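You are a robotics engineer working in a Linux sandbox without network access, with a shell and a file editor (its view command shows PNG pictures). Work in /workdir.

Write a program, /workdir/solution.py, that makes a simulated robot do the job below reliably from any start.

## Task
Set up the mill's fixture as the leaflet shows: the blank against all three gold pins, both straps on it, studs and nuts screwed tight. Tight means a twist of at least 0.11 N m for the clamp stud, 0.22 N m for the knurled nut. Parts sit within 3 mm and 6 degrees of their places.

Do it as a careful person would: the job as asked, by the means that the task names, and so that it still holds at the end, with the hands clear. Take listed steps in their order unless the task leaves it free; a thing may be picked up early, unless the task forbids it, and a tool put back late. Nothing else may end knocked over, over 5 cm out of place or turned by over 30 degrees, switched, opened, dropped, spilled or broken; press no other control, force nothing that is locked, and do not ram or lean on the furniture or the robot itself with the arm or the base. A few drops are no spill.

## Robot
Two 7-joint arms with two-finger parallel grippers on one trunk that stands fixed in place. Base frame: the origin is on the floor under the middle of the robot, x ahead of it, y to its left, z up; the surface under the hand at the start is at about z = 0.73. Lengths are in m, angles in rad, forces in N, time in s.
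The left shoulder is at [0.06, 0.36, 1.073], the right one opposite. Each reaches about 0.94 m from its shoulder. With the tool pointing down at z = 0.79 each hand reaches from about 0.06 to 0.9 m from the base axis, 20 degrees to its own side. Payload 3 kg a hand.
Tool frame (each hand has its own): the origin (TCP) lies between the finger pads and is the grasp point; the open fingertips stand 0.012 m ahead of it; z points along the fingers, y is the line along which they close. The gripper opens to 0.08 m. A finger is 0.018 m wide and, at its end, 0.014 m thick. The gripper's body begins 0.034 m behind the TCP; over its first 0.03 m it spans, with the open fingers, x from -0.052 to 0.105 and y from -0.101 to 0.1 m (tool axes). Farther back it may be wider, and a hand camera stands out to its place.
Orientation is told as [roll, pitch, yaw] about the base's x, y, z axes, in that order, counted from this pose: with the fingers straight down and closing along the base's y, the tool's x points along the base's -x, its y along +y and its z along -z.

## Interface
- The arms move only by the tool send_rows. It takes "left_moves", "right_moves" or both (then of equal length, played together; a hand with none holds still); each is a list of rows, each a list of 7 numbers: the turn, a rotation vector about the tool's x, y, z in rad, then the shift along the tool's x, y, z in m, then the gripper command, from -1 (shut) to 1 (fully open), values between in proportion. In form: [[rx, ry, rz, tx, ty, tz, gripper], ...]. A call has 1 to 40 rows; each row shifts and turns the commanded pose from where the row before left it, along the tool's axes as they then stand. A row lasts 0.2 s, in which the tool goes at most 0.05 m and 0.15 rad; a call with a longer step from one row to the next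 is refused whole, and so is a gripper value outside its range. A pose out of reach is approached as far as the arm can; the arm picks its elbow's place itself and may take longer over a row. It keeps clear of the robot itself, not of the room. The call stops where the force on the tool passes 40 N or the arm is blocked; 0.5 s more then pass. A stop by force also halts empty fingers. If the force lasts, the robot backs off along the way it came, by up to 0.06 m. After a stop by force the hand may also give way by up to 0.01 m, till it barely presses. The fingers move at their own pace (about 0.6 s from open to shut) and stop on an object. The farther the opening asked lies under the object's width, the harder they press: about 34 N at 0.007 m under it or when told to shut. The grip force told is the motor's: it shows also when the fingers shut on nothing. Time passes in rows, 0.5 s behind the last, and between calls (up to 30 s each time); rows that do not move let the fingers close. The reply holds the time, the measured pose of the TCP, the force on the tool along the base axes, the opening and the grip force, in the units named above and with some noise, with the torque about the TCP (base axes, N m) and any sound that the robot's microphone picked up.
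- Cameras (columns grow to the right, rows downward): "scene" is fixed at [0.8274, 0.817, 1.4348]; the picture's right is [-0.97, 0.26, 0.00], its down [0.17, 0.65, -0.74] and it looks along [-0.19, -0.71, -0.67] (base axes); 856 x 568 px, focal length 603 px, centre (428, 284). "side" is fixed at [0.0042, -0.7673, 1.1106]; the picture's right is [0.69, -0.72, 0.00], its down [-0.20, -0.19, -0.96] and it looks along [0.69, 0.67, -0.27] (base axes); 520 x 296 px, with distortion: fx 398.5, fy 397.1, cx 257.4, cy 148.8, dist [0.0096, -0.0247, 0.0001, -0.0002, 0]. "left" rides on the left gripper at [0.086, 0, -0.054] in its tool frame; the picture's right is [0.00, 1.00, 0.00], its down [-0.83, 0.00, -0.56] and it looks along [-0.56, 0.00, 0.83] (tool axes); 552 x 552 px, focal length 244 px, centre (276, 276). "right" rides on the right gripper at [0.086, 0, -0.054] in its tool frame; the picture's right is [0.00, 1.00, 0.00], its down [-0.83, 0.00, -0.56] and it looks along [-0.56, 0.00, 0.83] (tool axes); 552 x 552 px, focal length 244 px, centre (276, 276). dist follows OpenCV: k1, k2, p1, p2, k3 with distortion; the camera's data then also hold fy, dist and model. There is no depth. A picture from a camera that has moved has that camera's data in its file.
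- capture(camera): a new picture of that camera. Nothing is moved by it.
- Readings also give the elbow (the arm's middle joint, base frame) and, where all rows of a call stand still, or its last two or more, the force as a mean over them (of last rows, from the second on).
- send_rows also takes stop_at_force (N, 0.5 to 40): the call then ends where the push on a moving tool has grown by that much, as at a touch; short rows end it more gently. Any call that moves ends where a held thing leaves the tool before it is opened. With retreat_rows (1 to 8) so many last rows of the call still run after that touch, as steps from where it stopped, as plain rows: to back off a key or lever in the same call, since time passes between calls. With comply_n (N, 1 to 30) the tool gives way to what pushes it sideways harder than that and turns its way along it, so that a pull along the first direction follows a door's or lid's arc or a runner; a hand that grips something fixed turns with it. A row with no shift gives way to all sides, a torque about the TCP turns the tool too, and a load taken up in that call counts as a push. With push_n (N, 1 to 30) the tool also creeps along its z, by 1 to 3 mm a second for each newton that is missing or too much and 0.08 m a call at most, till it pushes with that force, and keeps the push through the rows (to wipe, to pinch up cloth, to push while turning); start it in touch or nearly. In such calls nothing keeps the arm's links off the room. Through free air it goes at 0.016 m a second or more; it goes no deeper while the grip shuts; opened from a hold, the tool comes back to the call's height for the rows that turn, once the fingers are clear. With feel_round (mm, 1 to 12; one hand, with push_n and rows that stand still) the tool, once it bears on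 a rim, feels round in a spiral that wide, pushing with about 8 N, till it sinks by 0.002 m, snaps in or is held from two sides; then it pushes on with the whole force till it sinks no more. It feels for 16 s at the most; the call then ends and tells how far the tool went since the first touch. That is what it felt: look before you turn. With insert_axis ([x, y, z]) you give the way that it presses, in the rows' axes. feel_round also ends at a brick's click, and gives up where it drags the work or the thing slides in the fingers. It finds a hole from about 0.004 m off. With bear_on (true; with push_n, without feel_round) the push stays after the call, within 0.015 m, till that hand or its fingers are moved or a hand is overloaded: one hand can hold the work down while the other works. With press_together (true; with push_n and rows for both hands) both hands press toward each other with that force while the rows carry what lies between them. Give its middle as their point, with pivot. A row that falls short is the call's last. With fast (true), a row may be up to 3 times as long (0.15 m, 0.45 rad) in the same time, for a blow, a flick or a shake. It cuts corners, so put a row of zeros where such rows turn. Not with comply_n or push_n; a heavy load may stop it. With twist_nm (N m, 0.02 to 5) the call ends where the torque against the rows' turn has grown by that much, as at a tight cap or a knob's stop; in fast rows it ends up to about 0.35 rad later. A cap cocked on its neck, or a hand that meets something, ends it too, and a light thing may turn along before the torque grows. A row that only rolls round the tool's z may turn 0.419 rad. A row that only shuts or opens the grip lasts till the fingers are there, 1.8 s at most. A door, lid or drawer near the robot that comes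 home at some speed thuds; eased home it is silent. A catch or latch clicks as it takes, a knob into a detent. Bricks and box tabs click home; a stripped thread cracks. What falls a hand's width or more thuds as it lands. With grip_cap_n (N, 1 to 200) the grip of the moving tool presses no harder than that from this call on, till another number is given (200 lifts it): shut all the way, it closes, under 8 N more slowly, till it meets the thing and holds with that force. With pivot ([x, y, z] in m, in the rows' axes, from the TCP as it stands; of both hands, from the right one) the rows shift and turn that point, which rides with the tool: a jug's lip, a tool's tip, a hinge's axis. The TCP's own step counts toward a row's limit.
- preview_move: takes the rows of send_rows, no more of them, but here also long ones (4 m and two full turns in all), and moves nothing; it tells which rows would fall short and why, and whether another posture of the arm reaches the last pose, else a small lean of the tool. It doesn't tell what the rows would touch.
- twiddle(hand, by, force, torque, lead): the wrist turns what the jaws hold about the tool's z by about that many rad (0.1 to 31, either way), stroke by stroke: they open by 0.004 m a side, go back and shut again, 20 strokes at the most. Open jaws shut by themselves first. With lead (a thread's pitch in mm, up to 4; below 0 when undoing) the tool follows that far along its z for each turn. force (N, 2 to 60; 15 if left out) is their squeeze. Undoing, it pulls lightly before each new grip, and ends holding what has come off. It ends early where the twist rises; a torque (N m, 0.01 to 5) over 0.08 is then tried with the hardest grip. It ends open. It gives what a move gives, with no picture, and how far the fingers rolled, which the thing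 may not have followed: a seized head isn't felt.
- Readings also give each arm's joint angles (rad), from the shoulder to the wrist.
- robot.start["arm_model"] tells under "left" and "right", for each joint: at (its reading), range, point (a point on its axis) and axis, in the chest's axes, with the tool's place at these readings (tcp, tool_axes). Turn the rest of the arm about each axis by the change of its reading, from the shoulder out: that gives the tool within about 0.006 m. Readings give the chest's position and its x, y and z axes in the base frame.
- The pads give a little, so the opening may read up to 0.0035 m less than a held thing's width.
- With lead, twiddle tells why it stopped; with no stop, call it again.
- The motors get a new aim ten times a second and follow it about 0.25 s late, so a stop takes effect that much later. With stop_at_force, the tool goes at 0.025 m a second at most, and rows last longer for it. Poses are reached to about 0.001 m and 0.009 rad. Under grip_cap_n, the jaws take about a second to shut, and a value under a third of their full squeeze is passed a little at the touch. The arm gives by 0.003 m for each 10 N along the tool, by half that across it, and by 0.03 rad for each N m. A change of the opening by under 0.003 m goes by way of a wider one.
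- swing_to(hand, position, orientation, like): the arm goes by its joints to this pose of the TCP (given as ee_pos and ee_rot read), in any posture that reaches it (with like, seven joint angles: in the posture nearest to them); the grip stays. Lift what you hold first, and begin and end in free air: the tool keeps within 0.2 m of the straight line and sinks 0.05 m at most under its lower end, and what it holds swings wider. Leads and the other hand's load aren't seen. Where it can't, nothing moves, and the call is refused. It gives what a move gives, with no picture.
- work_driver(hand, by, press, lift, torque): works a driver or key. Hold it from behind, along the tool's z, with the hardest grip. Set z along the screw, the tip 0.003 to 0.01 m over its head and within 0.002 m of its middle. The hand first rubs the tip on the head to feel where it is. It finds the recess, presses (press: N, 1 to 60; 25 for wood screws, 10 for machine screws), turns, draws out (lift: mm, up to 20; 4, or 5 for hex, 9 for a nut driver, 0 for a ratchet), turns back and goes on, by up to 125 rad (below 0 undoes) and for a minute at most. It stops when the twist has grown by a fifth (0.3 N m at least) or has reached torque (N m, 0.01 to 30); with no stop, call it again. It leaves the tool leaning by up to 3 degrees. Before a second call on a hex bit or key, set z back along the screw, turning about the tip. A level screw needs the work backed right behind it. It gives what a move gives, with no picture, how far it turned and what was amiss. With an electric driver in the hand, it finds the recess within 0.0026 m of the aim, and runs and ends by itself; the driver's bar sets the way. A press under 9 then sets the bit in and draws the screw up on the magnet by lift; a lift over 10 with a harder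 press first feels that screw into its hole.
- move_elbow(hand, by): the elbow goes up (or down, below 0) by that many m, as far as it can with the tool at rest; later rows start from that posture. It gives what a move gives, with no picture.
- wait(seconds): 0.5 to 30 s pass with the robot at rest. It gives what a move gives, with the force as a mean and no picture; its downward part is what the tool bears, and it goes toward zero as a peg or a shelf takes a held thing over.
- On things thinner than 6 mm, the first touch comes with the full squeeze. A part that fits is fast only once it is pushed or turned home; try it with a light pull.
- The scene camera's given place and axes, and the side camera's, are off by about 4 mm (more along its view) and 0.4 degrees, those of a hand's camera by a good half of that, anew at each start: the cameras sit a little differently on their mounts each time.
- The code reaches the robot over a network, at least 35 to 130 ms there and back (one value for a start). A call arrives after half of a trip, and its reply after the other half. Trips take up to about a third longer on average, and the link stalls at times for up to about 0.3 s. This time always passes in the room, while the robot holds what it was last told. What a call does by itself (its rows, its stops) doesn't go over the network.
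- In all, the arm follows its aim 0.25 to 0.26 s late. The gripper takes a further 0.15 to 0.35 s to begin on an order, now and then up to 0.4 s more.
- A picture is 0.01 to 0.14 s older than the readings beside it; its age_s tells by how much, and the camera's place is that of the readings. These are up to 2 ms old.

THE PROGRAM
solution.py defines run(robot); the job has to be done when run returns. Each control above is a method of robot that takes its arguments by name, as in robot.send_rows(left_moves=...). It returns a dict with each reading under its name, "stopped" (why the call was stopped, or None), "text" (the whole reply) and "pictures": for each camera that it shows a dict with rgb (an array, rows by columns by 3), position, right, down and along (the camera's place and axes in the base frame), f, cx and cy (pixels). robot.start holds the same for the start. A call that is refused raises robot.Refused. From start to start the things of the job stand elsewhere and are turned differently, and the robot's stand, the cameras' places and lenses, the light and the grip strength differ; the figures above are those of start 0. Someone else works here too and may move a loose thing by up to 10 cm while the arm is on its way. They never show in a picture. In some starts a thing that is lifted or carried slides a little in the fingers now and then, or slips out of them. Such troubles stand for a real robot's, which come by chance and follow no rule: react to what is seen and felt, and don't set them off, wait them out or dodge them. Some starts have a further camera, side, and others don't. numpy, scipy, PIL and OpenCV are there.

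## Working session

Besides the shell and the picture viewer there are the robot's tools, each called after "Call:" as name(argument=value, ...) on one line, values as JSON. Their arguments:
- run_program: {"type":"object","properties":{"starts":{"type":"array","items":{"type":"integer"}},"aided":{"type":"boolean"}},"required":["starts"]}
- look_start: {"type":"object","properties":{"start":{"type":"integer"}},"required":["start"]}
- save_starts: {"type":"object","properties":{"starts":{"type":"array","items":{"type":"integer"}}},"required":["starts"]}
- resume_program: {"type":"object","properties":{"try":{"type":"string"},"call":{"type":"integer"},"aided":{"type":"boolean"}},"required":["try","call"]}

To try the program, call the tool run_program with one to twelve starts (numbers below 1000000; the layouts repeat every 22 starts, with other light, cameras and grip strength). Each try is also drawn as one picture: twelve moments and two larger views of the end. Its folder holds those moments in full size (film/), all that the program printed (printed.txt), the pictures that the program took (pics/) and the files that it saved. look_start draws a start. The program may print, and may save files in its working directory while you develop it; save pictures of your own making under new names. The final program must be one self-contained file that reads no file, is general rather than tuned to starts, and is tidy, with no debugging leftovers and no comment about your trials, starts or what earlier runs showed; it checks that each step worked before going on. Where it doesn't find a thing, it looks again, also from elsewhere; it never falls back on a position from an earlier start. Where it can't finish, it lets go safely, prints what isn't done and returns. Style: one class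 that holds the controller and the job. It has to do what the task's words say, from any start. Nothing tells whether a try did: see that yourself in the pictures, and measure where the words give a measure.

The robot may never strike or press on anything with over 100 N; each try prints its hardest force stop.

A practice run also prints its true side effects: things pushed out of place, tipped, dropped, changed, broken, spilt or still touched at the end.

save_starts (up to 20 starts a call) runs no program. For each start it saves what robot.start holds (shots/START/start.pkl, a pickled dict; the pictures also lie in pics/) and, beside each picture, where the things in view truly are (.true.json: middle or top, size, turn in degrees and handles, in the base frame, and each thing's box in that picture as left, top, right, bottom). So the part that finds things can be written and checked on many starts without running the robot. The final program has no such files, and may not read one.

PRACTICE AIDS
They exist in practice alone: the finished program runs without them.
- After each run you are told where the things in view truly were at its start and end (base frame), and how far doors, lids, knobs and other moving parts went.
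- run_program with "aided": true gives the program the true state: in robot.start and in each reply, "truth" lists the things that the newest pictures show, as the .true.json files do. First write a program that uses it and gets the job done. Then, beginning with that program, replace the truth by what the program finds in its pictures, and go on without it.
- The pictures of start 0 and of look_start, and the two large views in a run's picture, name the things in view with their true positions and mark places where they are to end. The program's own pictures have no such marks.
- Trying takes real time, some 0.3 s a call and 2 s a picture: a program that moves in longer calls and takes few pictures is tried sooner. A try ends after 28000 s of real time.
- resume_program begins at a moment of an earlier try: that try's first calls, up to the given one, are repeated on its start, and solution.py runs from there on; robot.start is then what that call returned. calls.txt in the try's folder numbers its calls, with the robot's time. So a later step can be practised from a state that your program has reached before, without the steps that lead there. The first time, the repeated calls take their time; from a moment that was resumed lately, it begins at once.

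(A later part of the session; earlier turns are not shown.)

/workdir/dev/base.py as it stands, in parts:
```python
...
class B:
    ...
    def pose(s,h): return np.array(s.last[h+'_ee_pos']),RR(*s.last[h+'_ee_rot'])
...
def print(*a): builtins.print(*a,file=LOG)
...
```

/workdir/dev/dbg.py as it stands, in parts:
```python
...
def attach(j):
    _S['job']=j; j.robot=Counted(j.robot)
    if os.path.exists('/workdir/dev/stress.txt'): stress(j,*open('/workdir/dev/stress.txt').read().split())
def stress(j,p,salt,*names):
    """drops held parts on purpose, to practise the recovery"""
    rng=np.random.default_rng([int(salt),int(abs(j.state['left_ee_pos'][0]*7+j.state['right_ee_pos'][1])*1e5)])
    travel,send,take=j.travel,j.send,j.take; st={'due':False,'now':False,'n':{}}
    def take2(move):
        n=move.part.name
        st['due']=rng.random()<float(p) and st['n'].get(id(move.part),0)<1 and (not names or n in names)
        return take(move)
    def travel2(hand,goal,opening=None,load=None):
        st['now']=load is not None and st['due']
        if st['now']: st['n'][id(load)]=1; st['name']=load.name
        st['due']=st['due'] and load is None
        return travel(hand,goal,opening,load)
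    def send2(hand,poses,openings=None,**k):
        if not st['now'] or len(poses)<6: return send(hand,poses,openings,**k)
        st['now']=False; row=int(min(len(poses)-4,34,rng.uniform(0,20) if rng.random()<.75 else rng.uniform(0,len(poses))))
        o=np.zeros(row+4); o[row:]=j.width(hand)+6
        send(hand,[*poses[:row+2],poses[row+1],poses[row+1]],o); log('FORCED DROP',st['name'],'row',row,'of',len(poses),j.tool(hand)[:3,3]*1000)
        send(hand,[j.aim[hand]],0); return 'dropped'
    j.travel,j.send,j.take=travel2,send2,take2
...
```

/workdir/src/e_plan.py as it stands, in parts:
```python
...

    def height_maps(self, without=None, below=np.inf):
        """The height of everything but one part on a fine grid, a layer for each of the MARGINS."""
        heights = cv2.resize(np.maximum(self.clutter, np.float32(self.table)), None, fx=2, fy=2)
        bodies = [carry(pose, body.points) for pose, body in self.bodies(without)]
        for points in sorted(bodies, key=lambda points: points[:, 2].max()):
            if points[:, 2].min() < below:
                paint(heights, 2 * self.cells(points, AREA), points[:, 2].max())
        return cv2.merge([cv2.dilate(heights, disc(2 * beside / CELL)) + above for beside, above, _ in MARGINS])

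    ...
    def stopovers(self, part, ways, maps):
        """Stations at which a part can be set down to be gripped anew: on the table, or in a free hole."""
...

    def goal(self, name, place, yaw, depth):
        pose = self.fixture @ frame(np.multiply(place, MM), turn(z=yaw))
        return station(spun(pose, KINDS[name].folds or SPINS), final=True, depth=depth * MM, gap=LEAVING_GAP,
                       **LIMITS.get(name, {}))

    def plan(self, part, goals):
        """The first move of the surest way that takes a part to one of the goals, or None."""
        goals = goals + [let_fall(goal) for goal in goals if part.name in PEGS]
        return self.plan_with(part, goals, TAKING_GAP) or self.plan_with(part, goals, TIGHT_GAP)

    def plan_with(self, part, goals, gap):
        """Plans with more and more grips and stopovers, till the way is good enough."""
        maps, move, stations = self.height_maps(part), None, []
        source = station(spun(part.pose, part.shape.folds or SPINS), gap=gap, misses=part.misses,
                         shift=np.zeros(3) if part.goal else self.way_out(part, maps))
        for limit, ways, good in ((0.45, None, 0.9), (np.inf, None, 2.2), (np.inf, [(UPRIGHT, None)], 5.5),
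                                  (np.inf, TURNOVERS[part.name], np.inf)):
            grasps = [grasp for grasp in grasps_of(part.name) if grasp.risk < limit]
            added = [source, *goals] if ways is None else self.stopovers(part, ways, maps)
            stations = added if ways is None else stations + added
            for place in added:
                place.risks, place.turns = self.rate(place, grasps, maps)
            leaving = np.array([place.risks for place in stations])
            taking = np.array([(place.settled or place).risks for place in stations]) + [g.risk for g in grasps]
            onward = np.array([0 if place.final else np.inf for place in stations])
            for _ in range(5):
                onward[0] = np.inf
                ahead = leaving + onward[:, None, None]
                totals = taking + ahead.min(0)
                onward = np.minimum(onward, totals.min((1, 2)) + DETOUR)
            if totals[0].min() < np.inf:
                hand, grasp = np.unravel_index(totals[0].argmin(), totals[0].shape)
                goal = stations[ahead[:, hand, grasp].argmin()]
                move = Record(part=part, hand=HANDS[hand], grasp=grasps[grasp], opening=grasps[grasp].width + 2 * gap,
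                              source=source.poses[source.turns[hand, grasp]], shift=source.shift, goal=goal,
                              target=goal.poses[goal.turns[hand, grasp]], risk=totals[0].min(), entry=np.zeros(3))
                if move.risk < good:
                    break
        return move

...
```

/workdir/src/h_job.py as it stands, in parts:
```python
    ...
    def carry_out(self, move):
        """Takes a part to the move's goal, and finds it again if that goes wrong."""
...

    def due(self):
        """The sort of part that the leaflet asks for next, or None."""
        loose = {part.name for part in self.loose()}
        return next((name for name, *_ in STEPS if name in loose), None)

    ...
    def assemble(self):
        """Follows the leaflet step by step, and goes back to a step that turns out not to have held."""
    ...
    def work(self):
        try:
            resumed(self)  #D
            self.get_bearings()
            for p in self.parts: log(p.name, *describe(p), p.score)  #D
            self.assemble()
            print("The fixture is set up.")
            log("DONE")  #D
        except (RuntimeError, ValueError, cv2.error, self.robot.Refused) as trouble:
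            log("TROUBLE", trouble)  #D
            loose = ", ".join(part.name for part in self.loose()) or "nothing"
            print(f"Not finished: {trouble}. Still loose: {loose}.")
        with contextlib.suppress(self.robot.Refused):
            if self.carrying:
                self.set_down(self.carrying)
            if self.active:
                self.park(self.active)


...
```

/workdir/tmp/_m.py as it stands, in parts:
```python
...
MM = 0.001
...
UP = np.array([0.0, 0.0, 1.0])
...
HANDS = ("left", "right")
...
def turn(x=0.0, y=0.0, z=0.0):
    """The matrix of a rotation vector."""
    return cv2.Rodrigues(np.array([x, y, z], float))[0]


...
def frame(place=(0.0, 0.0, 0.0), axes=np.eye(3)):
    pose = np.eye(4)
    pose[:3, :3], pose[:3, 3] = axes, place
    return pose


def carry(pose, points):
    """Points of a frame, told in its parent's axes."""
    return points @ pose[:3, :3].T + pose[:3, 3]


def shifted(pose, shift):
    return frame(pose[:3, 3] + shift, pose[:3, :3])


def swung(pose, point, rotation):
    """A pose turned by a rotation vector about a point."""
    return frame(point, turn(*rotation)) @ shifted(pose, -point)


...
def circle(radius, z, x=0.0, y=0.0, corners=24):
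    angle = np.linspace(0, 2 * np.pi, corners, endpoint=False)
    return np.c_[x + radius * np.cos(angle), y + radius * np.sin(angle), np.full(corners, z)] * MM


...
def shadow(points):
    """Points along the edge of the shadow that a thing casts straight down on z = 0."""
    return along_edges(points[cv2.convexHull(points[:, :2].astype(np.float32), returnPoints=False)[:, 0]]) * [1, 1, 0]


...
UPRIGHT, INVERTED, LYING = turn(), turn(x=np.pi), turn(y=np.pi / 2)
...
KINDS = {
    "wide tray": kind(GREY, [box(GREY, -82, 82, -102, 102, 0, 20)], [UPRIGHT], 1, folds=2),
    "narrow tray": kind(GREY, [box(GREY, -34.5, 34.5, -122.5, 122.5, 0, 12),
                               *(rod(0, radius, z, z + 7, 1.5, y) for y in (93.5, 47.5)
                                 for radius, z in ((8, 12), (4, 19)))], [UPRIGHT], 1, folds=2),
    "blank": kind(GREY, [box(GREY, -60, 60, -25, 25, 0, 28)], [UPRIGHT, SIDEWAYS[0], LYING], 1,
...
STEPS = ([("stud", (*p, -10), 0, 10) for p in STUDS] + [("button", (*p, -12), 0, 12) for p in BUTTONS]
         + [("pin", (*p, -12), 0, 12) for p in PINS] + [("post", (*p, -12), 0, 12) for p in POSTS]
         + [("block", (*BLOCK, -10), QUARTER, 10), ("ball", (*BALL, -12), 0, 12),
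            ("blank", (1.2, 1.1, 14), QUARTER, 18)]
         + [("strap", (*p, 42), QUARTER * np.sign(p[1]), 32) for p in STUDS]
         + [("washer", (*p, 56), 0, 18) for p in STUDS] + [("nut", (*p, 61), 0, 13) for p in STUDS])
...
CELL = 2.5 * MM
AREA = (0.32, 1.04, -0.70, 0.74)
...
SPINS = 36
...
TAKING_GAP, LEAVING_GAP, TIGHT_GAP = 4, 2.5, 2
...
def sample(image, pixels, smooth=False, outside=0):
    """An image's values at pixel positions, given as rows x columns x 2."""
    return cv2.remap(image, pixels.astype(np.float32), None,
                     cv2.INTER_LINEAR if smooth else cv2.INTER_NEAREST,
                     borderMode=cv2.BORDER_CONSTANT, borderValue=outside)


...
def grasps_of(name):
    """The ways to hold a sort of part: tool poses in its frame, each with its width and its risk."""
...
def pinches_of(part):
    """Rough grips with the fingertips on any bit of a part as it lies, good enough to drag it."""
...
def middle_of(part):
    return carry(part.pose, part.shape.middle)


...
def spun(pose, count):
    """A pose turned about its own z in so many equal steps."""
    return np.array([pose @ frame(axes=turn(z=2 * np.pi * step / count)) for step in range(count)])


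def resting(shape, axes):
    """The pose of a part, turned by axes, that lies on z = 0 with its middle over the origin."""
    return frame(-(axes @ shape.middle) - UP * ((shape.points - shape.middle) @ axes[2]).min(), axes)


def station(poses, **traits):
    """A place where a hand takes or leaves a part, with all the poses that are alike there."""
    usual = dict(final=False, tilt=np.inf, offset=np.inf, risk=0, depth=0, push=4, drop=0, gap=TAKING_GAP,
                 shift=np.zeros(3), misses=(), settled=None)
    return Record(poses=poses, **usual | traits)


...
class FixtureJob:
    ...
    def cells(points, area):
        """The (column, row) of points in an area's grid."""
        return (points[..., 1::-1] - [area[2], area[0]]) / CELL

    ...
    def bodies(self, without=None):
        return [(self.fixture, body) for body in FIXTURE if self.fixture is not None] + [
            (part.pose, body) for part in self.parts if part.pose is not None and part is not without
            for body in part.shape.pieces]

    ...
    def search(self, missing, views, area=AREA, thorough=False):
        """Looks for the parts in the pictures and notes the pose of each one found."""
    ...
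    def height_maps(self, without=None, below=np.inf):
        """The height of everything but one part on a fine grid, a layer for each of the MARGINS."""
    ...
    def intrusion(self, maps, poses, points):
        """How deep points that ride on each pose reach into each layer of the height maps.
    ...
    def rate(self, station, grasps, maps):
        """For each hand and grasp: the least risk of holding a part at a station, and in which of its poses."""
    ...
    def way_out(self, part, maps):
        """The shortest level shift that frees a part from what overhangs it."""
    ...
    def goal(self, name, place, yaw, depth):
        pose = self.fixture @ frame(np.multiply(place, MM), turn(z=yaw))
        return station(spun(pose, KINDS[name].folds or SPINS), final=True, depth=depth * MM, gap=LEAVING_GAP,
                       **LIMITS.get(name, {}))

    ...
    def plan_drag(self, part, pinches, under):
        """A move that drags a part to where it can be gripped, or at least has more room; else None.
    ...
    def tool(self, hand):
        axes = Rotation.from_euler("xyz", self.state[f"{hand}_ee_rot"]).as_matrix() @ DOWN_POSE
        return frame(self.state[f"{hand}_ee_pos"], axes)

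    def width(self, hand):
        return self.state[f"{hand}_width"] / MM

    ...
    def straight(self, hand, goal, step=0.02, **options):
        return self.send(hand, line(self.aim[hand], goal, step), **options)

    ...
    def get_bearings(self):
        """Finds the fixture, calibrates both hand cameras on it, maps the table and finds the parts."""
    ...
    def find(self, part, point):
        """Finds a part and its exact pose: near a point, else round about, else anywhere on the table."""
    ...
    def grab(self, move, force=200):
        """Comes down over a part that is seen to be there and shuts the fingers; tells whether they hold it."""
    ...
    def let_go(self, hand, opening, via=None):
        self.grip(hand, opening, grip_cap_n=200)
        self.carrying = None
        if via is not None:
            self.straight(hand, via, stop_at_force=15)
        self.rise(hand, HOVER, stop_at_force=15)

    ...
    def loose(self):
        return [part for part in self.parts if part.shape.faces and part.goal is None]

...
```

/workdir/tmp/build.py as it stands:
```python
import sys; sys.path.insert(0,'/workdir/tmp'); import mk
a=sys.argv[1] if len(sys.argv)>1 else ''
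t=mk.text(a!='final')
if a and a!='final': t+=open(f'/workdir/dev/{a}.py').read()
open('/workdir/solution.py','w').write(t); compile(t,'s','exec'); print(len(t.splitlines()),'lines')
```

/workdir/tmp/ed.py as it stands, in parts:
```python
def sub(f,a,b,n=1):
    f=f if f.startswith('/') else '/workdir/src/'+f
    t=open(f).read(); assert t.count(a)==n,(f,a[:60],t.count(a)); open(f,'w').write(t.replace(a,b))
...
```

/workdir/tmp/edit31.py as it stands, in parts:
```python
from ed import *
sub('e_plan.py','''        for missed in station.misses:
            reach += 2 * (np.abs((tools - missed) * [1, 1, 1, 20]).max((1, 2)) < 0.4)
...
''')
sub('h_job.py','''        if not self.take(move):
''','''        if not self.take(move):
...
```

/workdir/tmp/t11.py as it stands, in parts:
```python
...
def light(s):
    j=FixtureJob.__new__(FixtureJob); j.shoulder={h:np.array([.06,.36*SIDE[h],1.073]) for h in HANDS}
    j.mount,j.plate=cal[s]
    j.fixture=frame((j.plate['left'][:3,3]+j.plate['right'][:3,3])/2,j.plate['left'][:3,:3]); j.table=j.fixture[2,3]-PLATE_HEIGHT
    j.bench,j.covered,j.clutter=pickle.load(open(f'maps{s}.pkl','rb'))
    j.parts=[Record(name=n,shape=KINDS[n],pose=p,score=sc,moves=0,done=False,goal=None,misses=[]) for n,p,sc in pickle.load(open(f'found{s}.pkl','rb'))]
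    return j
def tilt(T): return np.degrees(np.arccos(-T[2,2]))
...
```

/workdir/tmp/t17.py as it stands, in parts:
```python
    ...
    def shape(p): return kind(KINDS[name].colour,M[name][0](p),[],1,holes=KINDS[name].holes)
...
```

```bash
cd /workdir/runs; for s in 154 176 198 220; do echo == $s; n=$(grep -n -m1 -E "DRAG block|MOVE block" 029_start$s/log.txt | cut -d: -f1); tail -n +$n 029_start$s/log.txt | awk '/MOVE ball/{exit} {print}' | grep -E "DRAG|MOVE|gripped|inspect|LOST|\.\.|down|TROUBLE" | cut -c1-190 | sed -E 's/^ *([0-9]+) +[0-9.]+ +[0-9]+ +[0-9]+/\1/'; done
```

```text
== 154
357 DRAG block ('right', np.float64(7.77857540252573), 12, array([ -0., -80.,   0.]), np.False_)
362 down [-0.22  0.6   0.23] [0.3, 0.8, 0.0]
363 gripped 0.00 12 [-0.3, -0.9, 0.3] 24.40
371 inspect block [ 867.02 -130.11  746.61] 0.05 -> 0.63 [ 895.7  -140.4   741.61] tilt 90 strays []
371 DRAG block ('right', np.float64(8.517258897552363), 18, array([-31.82, -31.82,   0.  ]), np.False_)
375 down [ 0.49 -0.38  0.21] [0.4, -0.7, 0.5]
376 gripped 17.90 18 [-0.6, 0.1, -0.4] 11.20
385 inspect block [ 866.05 -173.04  742.05] 0.05 -> 0.73 [ 864.1  -171.25  741.67] tilt 90 strays []
385 MOVE block right relay risk 7.67 grasp 1.30 42 [ 0.    9.36 19.23] tilts [26.92 27.  ] from [ 850.15 -163.42  741.69] to [566.36 154.5  741.61] shift [0. 0. 0.]
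389 down [ 0.29 -0.9  -0.42] [-0.8, -0.1, 0.4]
390 gripped 41.90 42 [0.3, 0.5, -0.2] 31.20
396    .. send_rows {'stop_at_force': 4} | stopped in row 1 (right hand): the force on the tool changed by as much as was asked; the commanded pose now lies on the row's l
405 inspect block [552.5  162.5  741.61] 0.05 -> 0.74 [552.33 162.77 741.61] tilt 90 strays []
405 MOVE block right relay risk 4.45 grasp 1.75 42 [-0.   -9.31 29.52] tilts [52. 38.] from [566.17 154.75 741.61] to [ 550.   -235.    730.61] shift [0. 0. 0.]
410 down [-0.45  0.72 -0.32] [-0.3, 0.3, -0.2]
411 gripped 41.60 42 [0.4, 0.9, -0.2] 31.10
418    .. send_rows {'stop_at_force': 4} | stopped in row 1 (right hand): the force on the tool changed by as much as was asked; the commanded pose now lies on the row's l
420 MOVE block left final risk 0.18 grasp 0.16 42 [ 0.  0. 28.] tilts [0. 0.] from [ 550.   -235.    730.61] to [662.86 -42.22 780.61] shift [0. 0. 0.]
426 down [-0.04  0.43 -0.31] [0.9, 0.0, -0.1]
427 gripped 41.70 42 [-0.2, -0.5, 0.0] 31.30
434    .. send_rows {'stop_at_force': 14} | stopped in row 2 (left hand): the force on the tool changed by as much as was asked; the commanded pose now lies on the row's l
435    .. send_rows {'push_n': 14, 'feel_round': 3, 'insert_axis': [0.011999712002073592, -0.0019998546684909238, 0.9999260010086608]} | the left tool went since the first
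== 176
306 DRAG block ('right', np.float64(8.248802774892686), 24, array([ -0., -80.,   0.]), np.False_)
311 down [-0.51  0.11 -0.51] [-0.7, -0.3, -0.2]
312 gripped 22.80 24 [-1.0, 0.0, 2.1] 11.20
321 inspect block [ 862.75 -210.14  747.54] 0.05 -> 0.91 [ 865.22 -204.7   746.03] tilt 0 strays []
321 MOVE block right final risk 0.98 grasp 0.56 42 [ 0.    1.37 27.76] tilts [20. 20.] from [ 865.22 -204.7   730.03] to [662.77 -41.61 780.03] shift [0. 0. 0.]
325 down [ 1.46 -0.46  1.21] [-1.0, 0.5, 0.5]
326 gripped 41.70 42 [-0.3, 0.9, -0.8] 30.30
328    .. send_rows {} | stopped in row 9 (right hand): the held thing left the tool; the commanded pose is now the measured one
328 LOST block
336 inspect block [ 751.94 -184.16  760.03] 0.05 -> 0 None strays []
342 inspect block [ 751.94 -184.16  760.03] 0.16 -> 0.86 [ 846.52 -202.92  746.03] tilt 0 strays []
348 inspect block [ 846.52 -202.92  746.03] 0.05 -> 0.86 [ 846.32 -202.53  746.03] tilt 0 strays []
348 MOVE block right final risk 0.79 grasp 0.33 42 [-0.   -1.22 27.39] tilts [10. 10.] from [ 846.32 -202.53  730.03] to [662.77 -41.61 780.03] shift [0. 0. 0.]
352 down [-0.03  0.5   0.58] [-0.1, 0.6, 0.2]
353 gripped 41.80 42 [0.2, -0.7, -0.4] 30.00
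360    .. send_rows {'stop_at_force': 14} | stopped in row 2 (right hand): the force on the tool changed by as much as was asked; the commanded pose now lies on the row's 
361    .. send_rows {'push_n': 14, 'feel_round': 3, 'insert_axis': [0.17706152929301175, 0.003936788637915518, 0.9841919104217633]} | the right tool went since the first t
== 198
424 DRAG block ('right', np.float64(8.16111928436349), 12, array([ -0., -80.,   0.]), np.False_)
429 down [-1.17  1.19 -0.77] [-0.1, -0.5, 1.3]
430 gripped 0.20 12 [-0.5, -0.4, -0.2] 0.00
438 inspect block [ 867.48 -128.66  746.87] 0.05 -> 0.63 [ 895.23 -138.42  741.87] tilt 90 strays []
438 DRAG block ('right', np.float64(8.800195842691943), 18, array([ -0., -80.,   0.]), np.False_)
442 down [ 0.26 -0.87  0.05] [-0.3, -0.3, -0.1]
443 gripped 0.10 18 [-0.3, 0.0, -1.4] 19.70
451 inspect block [ 895.74 -138.2   741.87] 0.05 -> 0.61 [ 901.83 -138.22  741.87] tilt 90 strays []
451 DRAG block ('right', np.float64(9.166935526834134), 16, array([ -0., -80.,   0.]), np.False_)
457 down [0.24 0.69 0.65] [0.2, 0.3, 0.1]
458 gripped 0.00 16 [0.3, 0.3, 0.9] 0.20
467 inspect block [ 901.12 -138.89  741.87] 0.05 -> 0.63 [ 906.59 -138.36  741.87] tilt 90 strays []
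467 DRAG block ('right', np.float64(11.704665648321544), 26, array([-30.61, -73.91,   0.  ]), np.False_)
471 down [ 0.44  0.26 -1.05] [-0.2, 0.6, 0.3]
472 gripped 0.10 26 [0.3, -0.1, -0.7] 6.40
482 inspect block [ 905.62 -138.78  741.87] 0.05 -> 0.62 [ 915.57 -128.74  741.87] tilt 90 strays []
482 DRAG block ('right', np.float64(22.12152784882648), 20, array([  7.65, -18.48,   0.  ]), np.False_)
487 down [-0.19 -0.5   0.7 ] [1.0, 0.2, 0.4]
488 gripped 0.20 20 [0.2, -0.2, 0.4] 14.20
498 inspect block [ 914.51 -129.11  741.87] 0.05 -> 0.63 [ 921.28 -119.71  741.87] tilt 90 strays []
498 DRAG block None
498 TROUBLE no grip takes a block to its place
== 220
369 DRAG block ('right', np.float64(7.805285842597657), 24, array([ -0., -80.,   0.]), np.False_)
373 down [ 0.15  1.3  -1.69] [-0.3, -0.2, -0.5]
374 gripped 0.00 24 [-0.7, 0.7, -0.2] 11.00
382 inspect block [ 865.53 -129.49  746.77] 0.05 -> 0.62 [ 896.16 -138.18  741.77] tilt 90 strays []
382 DRAG block ('right', np.float64(10.339225738312534), 22, array([-30.61, -73.91,   0.  ]), np.False_)
386 down [ 0.53 -0.87 -1.23] [0.0, 0.0, 0.1]
387 gripped 18.20 22 [-0.3, 0.2, 1.2] 10.40
396 inspect block [ 866.89 -212.83  743.78] 0.05 -> 0.76 [ 865.73 -210.37  741.77] tilt 90 strays []
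396 MOVE block right relay risk 7.59 grasp 1.30 42 [ 0.    9.36 19.23] tilts [27. 27.] from [ 850.76 -204.71  741.77] to [566.36 157.   741.77] shift [0. 0. 0.]
400 down [ 0.27 -0.43  0.77] [-0.1, -0.5, 0.8]
401 gripped 41.80 42 [-0.3, -1.7, 0.9] 38.80
407    .. send_rows {'stop_at_force': 4} | stopped in row 1 (right hand): the force on the tool changed by as much as was asked; the commanded pose now lies on the row's l
417 inspect block [552.5  165.   741.77] 0.05 -> 0.77 [551.61 166.58 741.77] tilt 90 strays []
417 MOVE block right relay risk 4.44 grasp 1.75 42 [-0.   -9.31 29.52] tilts [52. 38.] from [565.44 158.52 741.77] to [ 545.   -232.5   730.77] shift [0. 0. 0.]
422 down [ 1.58  1.   -0.38] [-0.1, 0.2, -0.1]
423 gripped 41.70 42 [1.0, 0.2, 0.7] 39.00
430    .. send_rows {'stop_at_force': 4} | stopped in row 1 (right hand): the force on the tool changed by as much as was asked; the commanded pose now lies on the row's l
432 MOVE block left final risk 0.18 grasp 0.16 42 [ 0.  0. 28.] tilts [0. 0.] from [ 545.   -232.5   730.77] to [662.98 -41.42 780.77] shift [0. 0. 0.]
438 down [ 0.03 -0.89  0.43] [0.6, -0.3, -0.1]
439 gripped 41.60 42 [-0.2, -1.1, -0.1] 38.40
446    .. send_rows {'stop_at_force': 14} | stopped in row 2 (left hand): the force on the tool changed by as much as was asked; the commanded pose now lies on the row's l
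447    .. send_rows {'push_n': 14, 'feel_round': 3, 'insert_axis': [-0.0, -0.0019999986666669333, 0.9999980000006667]} | the left tool went since the first touch: [-0.0003
```

```bash
cd /workdir/tmp; export OMP_NUM_THREADS=1 OPENBLAS_NUM_THREADS=1; cat > t73.py <<'EOF'
import glob,re
for f in sorted(glob.glob('/workdir/runs/02[2-9]_start*/log.txt')):
    d=None; out=[]
    for l in open(f):
        w=l.split()
        if len(w)<5: continue
        if w[4]=='DRAG' and 'None' not in l: d=(w[5],float(re.search(r'float64\(([-\d.]+)',l).group(1)),re.search(r'\), (\d+),',l).group(1))
        if w[4]=='MOVE': d=None
        if w[4]=='gripped' and d: out.append('%s r%.1f w%s>%s'%(*d,w[5][:-1])); d=None
    s=int(f.split('start')[1].split('/')[0])
    if out: print(f.split('/')[-2][:3],s,'L%d'%(s%22),'; '.join(out))
EOF
python t73.py; cat > t74.py <<'EOF'
from t11 import *
for s in range(22):
    j=light(s); t=time.time(); out=[]
    for part in j.loose():
        earlier=itertools.takewhile(lambda st:st[0]!=part.name,STEPS)
        fitted=[Record(name=st[0],shape=KINDS[st[0]],pose=j.goal(*st).poses[0],goal=1) for st in earlier]
        r=[]; keep=j.parts; gr=grasps_of(part.name)
        for extra in ([],fitted):
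            j.parts=keep+extra; maps=j.height_maps(part)
            r.append((j.rate(station(spun(part.pose,part.shape.folds or SPINS),shift=j.way_out(part,maps)),gr,maps)[0]+[g.risk for g in gr]).min())
        j.parts=keep
        if r[1]>r[0]+.5 or r[1]==np.inf: out.append('%s %.1f>%.1f'%(part.name,*r))
    print(s,'%.0fs'%(time.time()-t),*out,flush=True)
EOF
timeout 560 python t74.py
```

```text
022 14 L14 post r1.7 w22>19.4
022 16 L16 blank r6.7 w70>52.0
023 22 L0 block r6.1 w32>21.7
023 28 L6 washer r0.3 w26>0.0; washer r0.3 w26>0.1; washer r0.9 w26>0.0; washer r1.2 w26>0.0; washer r1.5 w26>0.0; washer r1.5 w26>0.0; washer r1.5 w26>0.2; washer r1.5 w26>0.0; washer r1.5 w26>0.1; washer r1.5 w26>0.1; washer r1.8 w26>0.0; washer r1.8 w26>0.0; washer r1.8 w26>0.0; washer r1.8 w26>0.0; washer r1.8 w26>0.1; washer r1.8 w26>0.2; washer r1.8 w26>0.2
023 43 L21 block r5.8 w46>45.2
024 48 L4 pin r8.3 w42>15.3
024 50 L6 pin r15.2 w42>19.7; pin r14.0 w44>34.1; pin r7.6 w38>26.1; pin r13.7 w44>43.6; pin r8.2 w44>43.7
024 51 L7 button r5.0 w18>16.9
024 97 L9 block r6.9 w36>21.8
025 59 L15 stud r6.5 w8>9.4
025 60 L16 strap r7.2 w14>13.9; washer r4.7 w24>0.0; washer r5.0 w24>25.1
025 61 L17 pin r12.7 w8>10.9; pin r7.6 w14>15.0
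025 62 L18 post r17.1 w44>44.6; post r17.9 w44>44.3; post r16.0 w46>44.3; post r14.7 w54>54.8; post r14.0 w56>54.8; post r14.0 w54>54.3; post r14.1 w56>54.6; post r14.1 w56>54.7; post r15.1 w56>54.4; post r13.2 w56>54.8; post r13.2 w56>54.9; post r5.9 w46>45.5
025 63 L19 button r14.4 w28>27.2; button r11.2 w28>27.3; button r11.7 w28>26.6; button r11.3 w28>27.4; button r11.5 w28>27.5; button r11.1 w28>27.2; button r11.5 w28>25.8; button r11.3 w28>25.7; button r11.3 w28>27.9; button r11.1 w28>27.7
025 67 L1 strap r4.9 w16>0.0; strap r5.3 w30>29.8
026 107 L19 washer r3.8 w24>25.3
026 109 L21 button r7.2 w28>26.9; block r7.5 w48>47.2; block r7.4 w6>6.7
027 112 L2 button r5.0 w10>10.7; button r3.9 w16>17.1; button r2.7 w10>11.0
027 113 L3 strap r1.7 w12>0.1; strap r1.8 w12>0.0
027 117 L7 button r5.0 w10>10.7
027 121 L11 ball r3.4 w26>26.4
029 137 L5 button r2.9 w18>0.4; button r4.3 w10>11.3
029 139 L7 button r4.8 w10>10.7
029 153 L21 block r8.4 w48>47.1
029 154 L0 block r7.8 w12>0.0; block r8.5 w18>17.9
029 161 L7 button r4.8 w16>17.0
029 176 L0 block r8.2 w24>22.8
029 198 L0 block r8.2 w12>0.2; block r8.8 w18>0.1; block r9.2 w16>0.0; block r11.7 w26>0.1; block r22.1 w20>0.2
029 220 L0 block r7.8 w24>0.0; block r10.3 w22>18.2
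0 5s block 3.3>inf
1 4s
2 3s
3 3s
4 3s
5 3s
6 3s ball 1.1>1.8
7 3s button inf>inf
8 3s
9 3s
10 3s
11 4s
12 3s
13 3s
14 3s
15 3s
16 3s
17 3s
18 3s
19 3s blank 0.8>1.3
20 3s button inf>inf
21 3s block inf>inf
```

```bash
cd /workdir/tmp; export OMP_NUM_THREADS=1 OPENBLAS_NUM_THREADS=1; cat > edit32.py <<'EOF'
from ed import *
sub('e_plan.py','''    def height_maps(self, without=None, below=np.inf):''','''    def height_maps(self, without=None, below=np.inf, extra=()):''')
sub('e_plan.py','''for pose, body in self.bodies(without)]
        for points in sorted''','''for pose, body in [*self.bodies(without), *extra]]
        for points in sorted''')
sub('e_plan.py','''            onward = np.array([0 if place.final else np.inf for place in stations])
''','''            onward = np.full(len(stations), np.inf)
            onward[1:1 + len(goals)] = 0
''')
sub('e_plan.py','''        source = station(spun(part.pose, part.shape.folds or SPINS), gap=gap, misses=part.misses,
                         shift=np.zeros(3) if part.goal else self.way_out(part, maps))
''','''        source = self.source(part, maps, gap)
''')
sub('e_plan.py','''    def goal(self, name, place, yaw, depth):''','''    def open_places(self, part, maps):
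        """Stations on the bare table at which a part stands or lies."""
        ways = [(rest, None) for rest in part.shape.rests[:2]]
        return [place for place in self.stopovers(part, ways, maps) if not place.depth]

    def source(self, part, maps, gap):
        return station(spun(part.pose, part.shape.folds or SPINS), gap=gap, misses=part.misses,
                       shift=np.zeros(3) if part.goal else self.way_out(part, maps))

    def goal(self, name, place, yaw, depth):''')
sub('e_plan.py','''    def plan(self, part, goals):''','''    def gets_cut_off(self, part):
        """Whether a part can be gripped now, but no longer when those before it stand on the fixture."""
        def within_reach(maps):
            return self.rate(self.source(part, maps, TIGHT_GAP), grasps_of(part.name), maps)[0].min() < np.inf

        earlier = itertools.takewhile(lambda step: step[0] != part.name, STEPS)
        fitted = [(self.goal(*step).poses[0], body) for step in earlier for body in KINDS[step[0]].pieces]
        return not within_reach(self.height_maps(part, extra=fitted)) and within_reach(self.height_maps(part))

    def plan(self, part, goals):''')
sub('h_job.py','''    def due(self):''','''    def fetch_remote_parts(self):
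        """While the plate is still bare, brings into the open what could not be reached over it later."""
        for part, _ in itertools.product(self.loose(), range(3)):
            if part.pose is None or not self.gets_cut_off(part):
                continue
            if move := self.plan(part, self.open_places(part, self.height_maps(part))):
                self.carry_out(move)

    def due(self):''')
sub('h_job.py','''            self.assemble()
''','''            self.fetch_remote_parts()
            self.assemble()
''')
EOF
python edit32.py; sed -n '/def set_down/,/def drag_clear/p' ../src/g_act.py
```

```text
    def set_down(self, move):
        """Leaves the held part in the open, or else where it came from."""
        part, maps, side = move.part, self.height_maps(move.part), HANDS.index(move.hand)
        choices = [(5, move.source, station([move.source], shift=move.shift))]
        for place in self.stopovers(part, [(rest, None) for rest in part.shape.rests[:2]], maps):
            risks, turns = self.rate(place, [move.grasp], maps)
            choices.append((risks[side, 0], place.poses[turns[side, 0]], place))
        _, target, goal = min(choices, key=lambda choice: choice[0])
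        log("SET DOWN", part.name, target[:3, 3] * 1000)  #D
        return self.leave(Record(**vars(move) | dict(goal=goal, target=target)))

    def drag_clear(self, part):
```

```bash
cd /workdir/tmp; export OMP_NUM_THREADS=1 OPENBLAS_NUM_THREADS=1; cat > t75.py <<'EOF'
from t11 import *
def fetch(j):
    out=[]
    def co(m):
        out.append(f"{m.part.name}:{m.hand[0]} {m.risk:.1f}/{m.grasp.risk:.1f} w{m.grasp.width} t{tilt(m.source@m.grasp.pose):.0f}/{tilt(m.target@m.grasp.pose):.0f} final={m.goal.final} drop={m.goal.drop} to {m.target[:3,3]*1000} up {m.target[2,2]:.1f};"); m.part.pose=m.target
    j.carry_out=co; j.fetch_remote_parts(); return out
for s in range(22):
    j=light(s); t=time.time(); o=fetch(j); print(s,'%.0fs'%(time.time()-t),*o,end='\n' if o else ' | ',flush=True)
print()
rng=np.random.default_rng(0)
for k in range(24):
    j=light(0); name=['block','nut','strap','ball','post','washer'][k%6]
    p=[p for p in j.parts if p.name==name][0]
    b=[q for q in j.parts if q.name=='block'][0]
    if p is not b: j.parts=[q for q in j.parts if q is not b]
    rest=p.shape.rests[rng.integers(min(2,len(p.shape.rests)))]
    p.pose=frame((rng.uniform(.845,.885),rng.uniform(-.16,-.08),j.table),turn(z=rng.uniform(0,6.3)))@resting(p.shape,rest)
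    t=time.time(); at=middle_of(p)*1000; o=fetch(j); print(name,at,'up %.0f'%rest[2,2],'%.0fs'%(time.time()-t),*o,flush=True)
EOF
timeout 570 python t75.py
```

```text
0 12s block:r 3.6/1.2 w42 t30/30 final=False drop=0 to [542. 183. 730.] up 1.0;
1 6s | 2 5s | 3 5s | 4 5s | 5 5s | 6 5s | 7 5s | 8 5s | 9 5s | 10 5s | 11 6s | 12 5s | 13 5s | 14 5s | 15 5s | 16 5s | 17 5s | 18 5s | 19 5s | 20 5s | 21 5s | 
block [ 856. -157.  741.] up 0 5s
nut [878. -87. 747.] up 0 5s
strap [867. -85. 737.] up -1 5s
ball [845. -91. 739.] up 0 5s
post [852. -91. 740.] up 0 4s
washer [ 857. -126.  732.] up 1 5s
block [ 850. -106.  741.] up 0 5s
nut [860. -80. 740.] up 1 5s
strap [ 872. -108.  737.] up -1 5s
ball [ 850. -102.  739.] up 0 5s
post [ 857. -121.  757.] up 1 5s
washer [ 882. -131.  732.] up 1 5s
block [ 869. -133.  746.] up 1 5s
nut [ 881. -142.  740.] up 1 5s
strap [878. -97. 737.] up 1 5s
ball [ 880. -155.  755.] up 1 5s
post [863. -96. 740.] up 0 4s
washer [ 847. -128.  732.] up 1 5s
block [ 849. -114.  746.] up 1 5s
nut [853. -85. 747.] up 0 5s
strap [ 849. -110.  737.] up -1 5s
ball [ 883. -120.  755.] up 1 4s
post [870. -80. 757.] up 1 4s
washer [863. -99. 732.] up 1 5s
```

```bash
cd /workdir/tmp; export OMP_NUM_THREADS=1 OPENBLAS_NUM_THREADS=1; cat > t76.py <<'EOF'
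from t11 import *
import collections
# parts of each layout, turned at random and shifted a little: how many are free, cut off, or need a drag
rng=np.random.default_rng(int(sys.argv[1])); C=collections.Counter(); t0=time.time()
J=[light(s) for s in range(22)]
while time.time()-t0<520:
    j=J[rng.integers(22)]
    ps=[p for p in j.loose() if p.name not in('stud','washer') and p.pose[2,3]<j.table+.02 and middle_of(p)[0]>j.fixture[0,3]+.06 and abs(middle_of(p)[1]-j.fixture[1,3])<.3 and carry(p.pose,p.shape.points)[:,2].min()<j.table+.003]
    if not ps: continue
    p=ps[rng.integers(len(ps))]; keep=p.pose
    p.pose=shifted(swung(keep,middle_of(p),rng.uniform(0,6.3)*UP),np.r_[rng.uniform(-.015,.015,2),0])
    maps=j.height_maps(p)
    if j.intrusion(maps,np.eye(4)[None],shadow(carry(p.pose,p.shape.points))+(j.table+.004)*UP)[0,2]>0: p.pose=keep; continue
    fitted=[(j.goal(*st).poses[0],b) for st in itertools.takewhile(lambda st:st[0]!=p.name,STEPS) for b in KINDS[st[0]].pieces]
    ok=[j.rate(j.source(p,m,TIGHT_GAP),grasps_of(p.name),m)[0].min()<np.inf for m in (maps,j.height_maps(p,extra=fitted))]
    k='free' if ok[1] else 'fetch' if ok[0] else 'drag'; C[p.name,k]+=1
    if k=='drag':
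        pin=pinches_of(p); d=j.plan_drag(p,pin,False) or j.plan_drag(p,pin,True)
        print(J.index(j),p.name,middle_of(p)*1000,'up %.0f'%p.pose[2,2],'far %.2f'%min(np.linalg.norm((middle_of(p)-s)[:2]) for s in j.shoulder.values()),d and 'r%.1f pinch %.1f w%d t%.0f %s'%(d.risk,d.grasp.risk,d.grasp.width,tilt(d.source@d.grasp.pose),d.shift[:2]*1000),flush=True)
    p.pose=keep
print(sorted(C.items()))
EOF
timeout 575 python t76.py 0
```

```text
11 block [ 771. -168.  746.] up 1 far 0.74 r3.2 pinch 3.9 w10 t10 [ 31. -74.]
13 block [ 856. -191.  741.] up 0 far 0.81 r10.4 pinch 4.0 w26 t10 [ -0. -45.]
13 block [ 851. -192.  741.] up 0 far 0.81 r10.8 pinch 3.5 w22 t22 [ -0. -45.]
6 block [ 843. -169.  741.] up 0 far 0.81 r14.6 pinch 3.5 w22 t31 [  8. -18.]
20 button [950. 376. 743.] up 1 far 0.89 r14.1 pinch 6.8 w14 t35 [-18.   8.]
21 block [769.  13. 746.] up 1 far 0.79 r8.2 pinch 5.4 w16 t10 [31. 74.]
21 block [779.  26. 746.] up 1 far 0.79 r8.6 pinch 5.3 w14 t10 [31. 74.]
0 block [ 862. -125.  746.] up 1 far 0.84 r8.3 pinch 5.3 w24 t10 [ -0. -80.]
11 block [ 784. -176.  746.] up 1 far 0.75 r3.4 pinch 4.3 w10 t10 [ -0. -80.]
20 button [946. 374. 743.] up 1 far 0.89 r10.4 pinch 6.0 w14 t32 [-32. -32.]
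6 block [ 849. -179.  741.] up 0 far 0.81 r14.6 pinch 3.9 w20 t22 [ -0. -45.]
3 block [ 883. -239.  747.] up 1 far 0.83 r4.4 pinch 4.4 w26 t10 [-42. -17.]
3 block [ 896. -239.  747.] up 1 far 0.84 r4.5 pinch 4.7 w10 t21 [-57. -57.]
21 block [776.   8. 746.] up 1 far 0.80 r8.0 pinch 4.7 w14 t10 [-17. -42.]
6 block [ 850. -185.  741.] up 0 far 0.81 r14.5 pinch 4.2 w20 t21 [ -0. -20.]
20 button [957. 395. 743.] up 1 far 0.90 None
13 block [ 847. -204.  741.] up 0 far 0.80 r14.4 pinch 4.4 w20 t22 [ 42. -17.]
21 block [777.  16. 746.] up 1 far 0.80 r8.7 pinch 5.9 w22 t20 [ 57. -57.]
6 block [ 846. -168.  741.] up 0 far 0.81 r14.6 pinch 3.5 w22 t22 [  8. -18.]
20 button [939. 390. 743.] up 1 far 0.88 r7.7 pinch 4.5 w16 t31 [-18.   8.]
6 block [ 850. -183.  741.] up 0 far 0.81 r13.7 pinch 3.2 w24 t13 [ -0. -80.]
0 block [ 855. -117.  746.] up 1 far 0.83 r7.9 pinch 5.4 w44 t21 [ 31. -74.]
20 button [949. 398. 743.] up 1 far 0.89 r11.6 pinch 5.9 w14 t35 [-31. -74.]
21 block [777.  12. 746.] up 1 far 0.80 r7.8 pinch 4.5 w24 t10 [31. 74.]
3 block [ 902. -234.  747.] up 1 far 0.85 r4.6 pinch 4.4 w10 t21 [-74. -31.]
0 block [ 882. -129.  746.] up 1 far 0.85 r7.4 pinch 4.6 w48 t21 [ -0. -80.]
13 block [ 847. -213.  741.] up 0 far 0.80 r12.1 pinch 3.4 w6 t21 [ -0. -45.]
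6 block [ 856. -179.  741.] up 0 far 0.82 r15.5 pinch 3.6 w32 t10 [ 0. 20.]
20 button [950. 388. 743.] up 1 far 0.89 r11.8 pinch 5.5 w14 t35 [-8. 18.]
3 block [ 890. -235.  747.] up 1 far 0.84 r4.3 pinch 4.1 w24 t31 [-57. -57.]
6 block [ 848. -190.  741.] up 0 far 0.81 r14.7 pinch 4.0 w18 t13 [ -0. -80.]
20 button [948. 379. 743.] up 1 far 0.89 r12.9 pinch 6.8 w14 t35 [-18.   8.]
20 button [939. 376. 743.] up 1 far 0.88 r8.6 pinch 4.6 w16 t32 [-32. -32.]
0 block [ 864. -146.  746.] up 1 far 0.83 r6.9 pinch 4.5 w48 t21 [ 31. -74.]
20 button [947. 387. 743.] up 1 far 0.89 r11.8 pinch 6.4 w16 t32 [-32. -32.]
20 button [938. 377. 743.] up 1 far 0.88 r8.8 pinch 4.8 w16 t32 [-32. -32.]
20 button [941. 372. 743.] up 1 far 0.88 r10.1 pinch 5.5 w16 t32 [-14.  14.]
6 block [ 848. -180.  741.] up 0 far 0.81 r8.7 pinch 5.0 w46 t10 [ -0. -80.]
20 button [940. 374. 743.] up 1 far 0.88 r9.3 pinch 5.2 w16 t32 [-32. -32.]
20 button [948. 380. 743.] up 1 far 0.89 r10.7 pinch 6.1 w14 t31 [-32.  32.]
21 block [777.   8. 746.] up 1 far 0.80 r8.2 pinch 4.8 w14 t10 [-17. -42.]
21 block [775.  23. 746.] up 1 far 0.79 r8.8 pinch 5.3 w12 t13 [ -0. -45.]
3 block [ 879. -236.  747.] up 1 far 0.83 r4.6 pinch 4.7 w24 t21 [-42. -17.]
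20 button [941. 378. 743.] up 1 far 0.88 r9.9 pinch 5.4 w16 t32 [-14.  14.]
20 button [943. 385. 743.] up 1 far 0.88 r8.9 pinch 4.8 w16 t31 [-32.  32.]
21 block [778.   6. 746.] up 1 far 0.80 r7.8 pinch 4.7 w10 t21 [ 31. -74.]
21 block [779.  12. 746.] up 1 far 0.80 r7.4 pinch 4.9 w14 t10 [31. 74.]
11 block [ 773. -178.  746.] up 1 far 0.74 r3.1 pinch 3.8 w10 t0 [ 17. -42.]
21 block [776.   5. 746.] up 1 far 0.80 r8.1 pinch 6.0 w12 t20 [ 57. -57.]
20 button [942. 396. 743.] up 1 far 0.88 r8.9 pinch 4.8 w16 t32 [-18.   8.]
20 button [950. 397. 743.] up 1 far 0.89 r12.1 pinch 5.4 w14 t35 [-31. -74.]
0 block [ 880. -144.  746.] up 1 far 0.85 r6.8 pinch 4.5 w48 t21 [ -0. -80.]
0 block [ 856. -122.  746.] up 1 far 0.83 r7.8 pinch 5.4 w10 t10 [ 31. -74.]
0 block [ 867. -137.  746.] up 1 far 0.84 r7.2 pinch 4.5 w10 t10 [ 31. -74.]
20 button [952. 387. 743.] up 1 far 0.89 None
20 button [952. 397. 743.] up 1 far 0.89 None
20 button [943. 397. 743.] up 1 far 0.88 r9.7 pinch 5.6 w14 t32 [-18.   8.]
0 block [ 858. -137.  746.] up 1 far 0.83 r6.6 pinch 4.2 w10 t10 [ 31. -74.]
0 block [ 875. -128.  746.] up 1 far 0.85 r8.6 pinch 5.2 w24 t31 [ -0. -80.]
21 block [777.   7. 746.] up 1 far 0.80 r7.5 pinch 4.9 w14 t10 [31. 74.]
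13 block [ 855. -194.  741.] up 0 far 0.81 r10.6 pinch 3.9 w26 t10 [ -0. -45.]
3 block [ 889. -234.  747.] up 1 far 0.84 r4.8 pinch 4.9 w22 t21 [-57. -57.]
21 block [777.  26. 746.] up 1 far 0.79 r9.3 pinch 5.2 w12 t13 [ -0. -45.]
20 button [957. 374. 743.] up 1 far 0.90 None
21 block [768.   4. 746.] up 1 far 0.79 r6.9 pinch 5.3 w14 t13 [ 57. -57.]
21 block [778.   5. 746.] up 1 far 0.80 r8.8 pinch 5.3 w24 t0 [ 31. -74.]
3 block [ 887. -236.  747.] up 1 far 0.84 r5.0 pinch 4.7 w10 t10 [-57. -57.]
20 button [944. 373. 743.] up 1 far 0.88 r10.2 pinch 6.1 w14 t32 [-32. -32.]
0 block [ 876. -123.  746.] up 1 far 0.85 r8.1 pinch 4.7 w10 t10 [ -0. -80.]
6 block [ 859. -192.  741.] up 0 far 0.82 r14.1 pinch 3.5 w22 t31 [ -8. -18.]
20 button [953. 394. 743.] up 1 far 0.89 None
21 block [771.  18. 746.] up 1 far 0.79 r8.5 pinch 5.1 w12 t13 [ -0. -45.]
20 button [939. 381. 743.] up 1 far 0.88 r7.9 pinch 3.7 w16 t31 [-32.  32.]
20 button [953. 394. 743.] up 1 far 0.89 None
3 block [ 901. -235.  747.] up 1 far 0.85 r4.5 pinch 4.3 w48 t21 [-74. -31.]
21 block [766.   5. 746.] up 1 far 0.79 r7.2 pinch 5.7 w18 t13 [ 57. -57.]
20 button [957. 372. 743.] up 1 far 0.90 None
20 button [951. 400. 743.] up 1 far 0.89 None
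6 block [ 858. -166.  741.] up 0 far 0.82 r15.5 pinch 4.2 w20 t13 [ -0. -20.]
13 block [ 862. -218.  741.] up 0 far 0.81 r10.4 pinch 3.4 w24 t13 [-17. -42.]
3 block [ 880. -237.  747.] up 1 far 0.83 r4.4 pinch 4.7 w10 t21 [-57. -57.]
6 block [ 856. -184.  741.] up 0 far 0.82 r14.3 pinch 3.1 w24 t13 [ -0. -20.]
11 block [ 774. -175.  746.] up 1 far 0.74 r3.5 pinch 4.1 w12 t0 [ 31. -74.]
6 block [ 854. -190.  741.] up 0 far 0.81 r8.5 pinch 3.7 w46 t10 [ -0. -80.]
20 button [957. 397. 743.] up 1 far 0.90 None
20 button [948. 384. 743.] up 1 far 0.89 r13.9 pinch 6.9 w14 t35 [-20.   0.]
[(('ball', 'free'), 123), (('block', 'drag'), 57), (('block', 'fetch'), 8), (('block', 'free'), 200), (('button', 'drag'), 29), (('button', 'free'), 284), (('nut', 'free'), 28), (('post', 'free'), 194)]
```

```bash
cd /workdir; cp -r src tmp/src_030; cat > dev/e7.py <<'EOF'


def run(robot):
    cv2.setNumThreads(1)
    j = FixtureJob(robot); attach(j); j.get_bearings()
    rng = np.random.default_rng(int(abs(j.state['left_ee_pos'][0] * 7 + j.fixture[1, 3] + j.fixture[0, 3]) * 1e6))
    rows = []
    def trial(part):
        maps, points = j.height_maps(part), carry(part.pose, part.shape.points)
        floor = (np.abs(maps[..., 0] - j.table) < 5 * MM) & cv2.resize(j.bench, None, fx=2, fy=2)
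        room = cv2.distanceTransform(floor, cv2.DIST_L2, 5).clip(0, 60) * CELL / 2
        ways = []
        for shift in circle(40, 0, corners=16):
            path = sample(room, 2 * j.cells(shadow(points) + np.linspace(0, shift, 8)[:, None], AREA))
            end = middle_of(part) + shift
            reach = min(np.linalg.norm((end - s)[:2]) for s in j.shoulder.values())
            if path[2:].min() > 0:
                ways.append((min(path[-1].min(), .04) - max(reach - .62, 0) * .3 - max(.47 - end[0], 0) + rng.uniform(0, .02), shift))
        if not ways: return False
        shift = max(ways, key=lambda w: w[0])[1]
        pinches = pinches_of(part)
        w = np.exp(-np.array([p.risk for p in pinches]) / rng.choice([0.8, 2, 5]))
        some = [pinches[i] for i in rng.choice(len(pinches), 60, p=w / w.sum())]
        risks = j.rate(station(part.pose[None], shift=shift), some, maps)[0]
        ok = np.flatnonzero(risks.min(0) < 2.6)
        if not len(ok): return False
        pinch, hand = some[ok[0]], HANDS[risks[:, ok[0]].argmin()]
        if j.active and risks[HANDS.index(j.active), ok[0]] < 2.6: hand = j.active
        move = Record(part=part, hand=hand, grasp=pinch, source=part.pose, shift=shift, opening=pinch.width + 2 * TAKING_GAP, entry=np.zeros(3))
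        row = dict(name=part.name, pose=part.pose.copy(), pinch=pinch.pose, width=pinch.width, risk=pinch.risk, shift=shift, got=None, end=None)
        grip = j.grip
        def grip2(hand, opening, **k):
            grip(hand, opening, **k)
            if opening == 0: row.update(got=j.width(hand), tool=j.tool(hand), seen=part.pose.copy())
        j.grip = grip2
        if j.grab(move, force=12):
            j.straight(hand, shifted(j.aim[hand], shift + MM * UP), 0.005, stop_at_force=10)
            part.pose = j.tool(hand) @ part.held; row['kept'] = j.width(hand)
            j.let_go(hand, move.opening)
        j.grip = grip; rows.append(row)
        part.origin = row['pose'] if part.origin is None else part.origin
        try:
            j.find(part, middle_of(part)); row['end'] = part.pose.copy()
        finally:
            pickle.dump(rows, open('rows.pkl', 'wb'))
        return True
    gone = []
    for n in range(400):
        if j.state['clock'] > 1500: break
        name = rng.choice(['block'] * 8 + ['button', 'button', 'pin', 'pin', 'post', 'ball', 'nut', 'strap'])
        able = [p for p in j.loose() if p.name == name and p.pose is not None and not any(p is g for g in gone)
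                and carry(p.pose, p.shape.points)[:, 2].min() < j.table + 2 * MM
                and (name in ('block', 'button', 'nut', 'strap') or p.pose[2, 2] < .5 or rng.random() < .4)]
        if not able: continue
        part = able[rng.integers(len(able))]
        try:
            far = min(np.linalg.norm((middle_of(part) - s)[:2]) for s in j.shoulder.values()) > .74
            if name == 'block' and (far or part.pose[2, 2] < .9 and rng.random() < .3):
                for _ in range(3):
                    spots = j.stopovers(part, [(UPRIGHT, None)], j.height_maps(part))
                    if move := j.plan(part, [s for s in spots if not s.depth]): j.carry_out(move)
                    if not move or part.pose[2, 2] > .9: break
            trial(part)
        except RuntimeError as e:
            log('TROUBLE', e); gone.append(part)
    print(len(rows), 'pinches')
EOF
python tmp/build.py e7
```

```text
1972 lines
```

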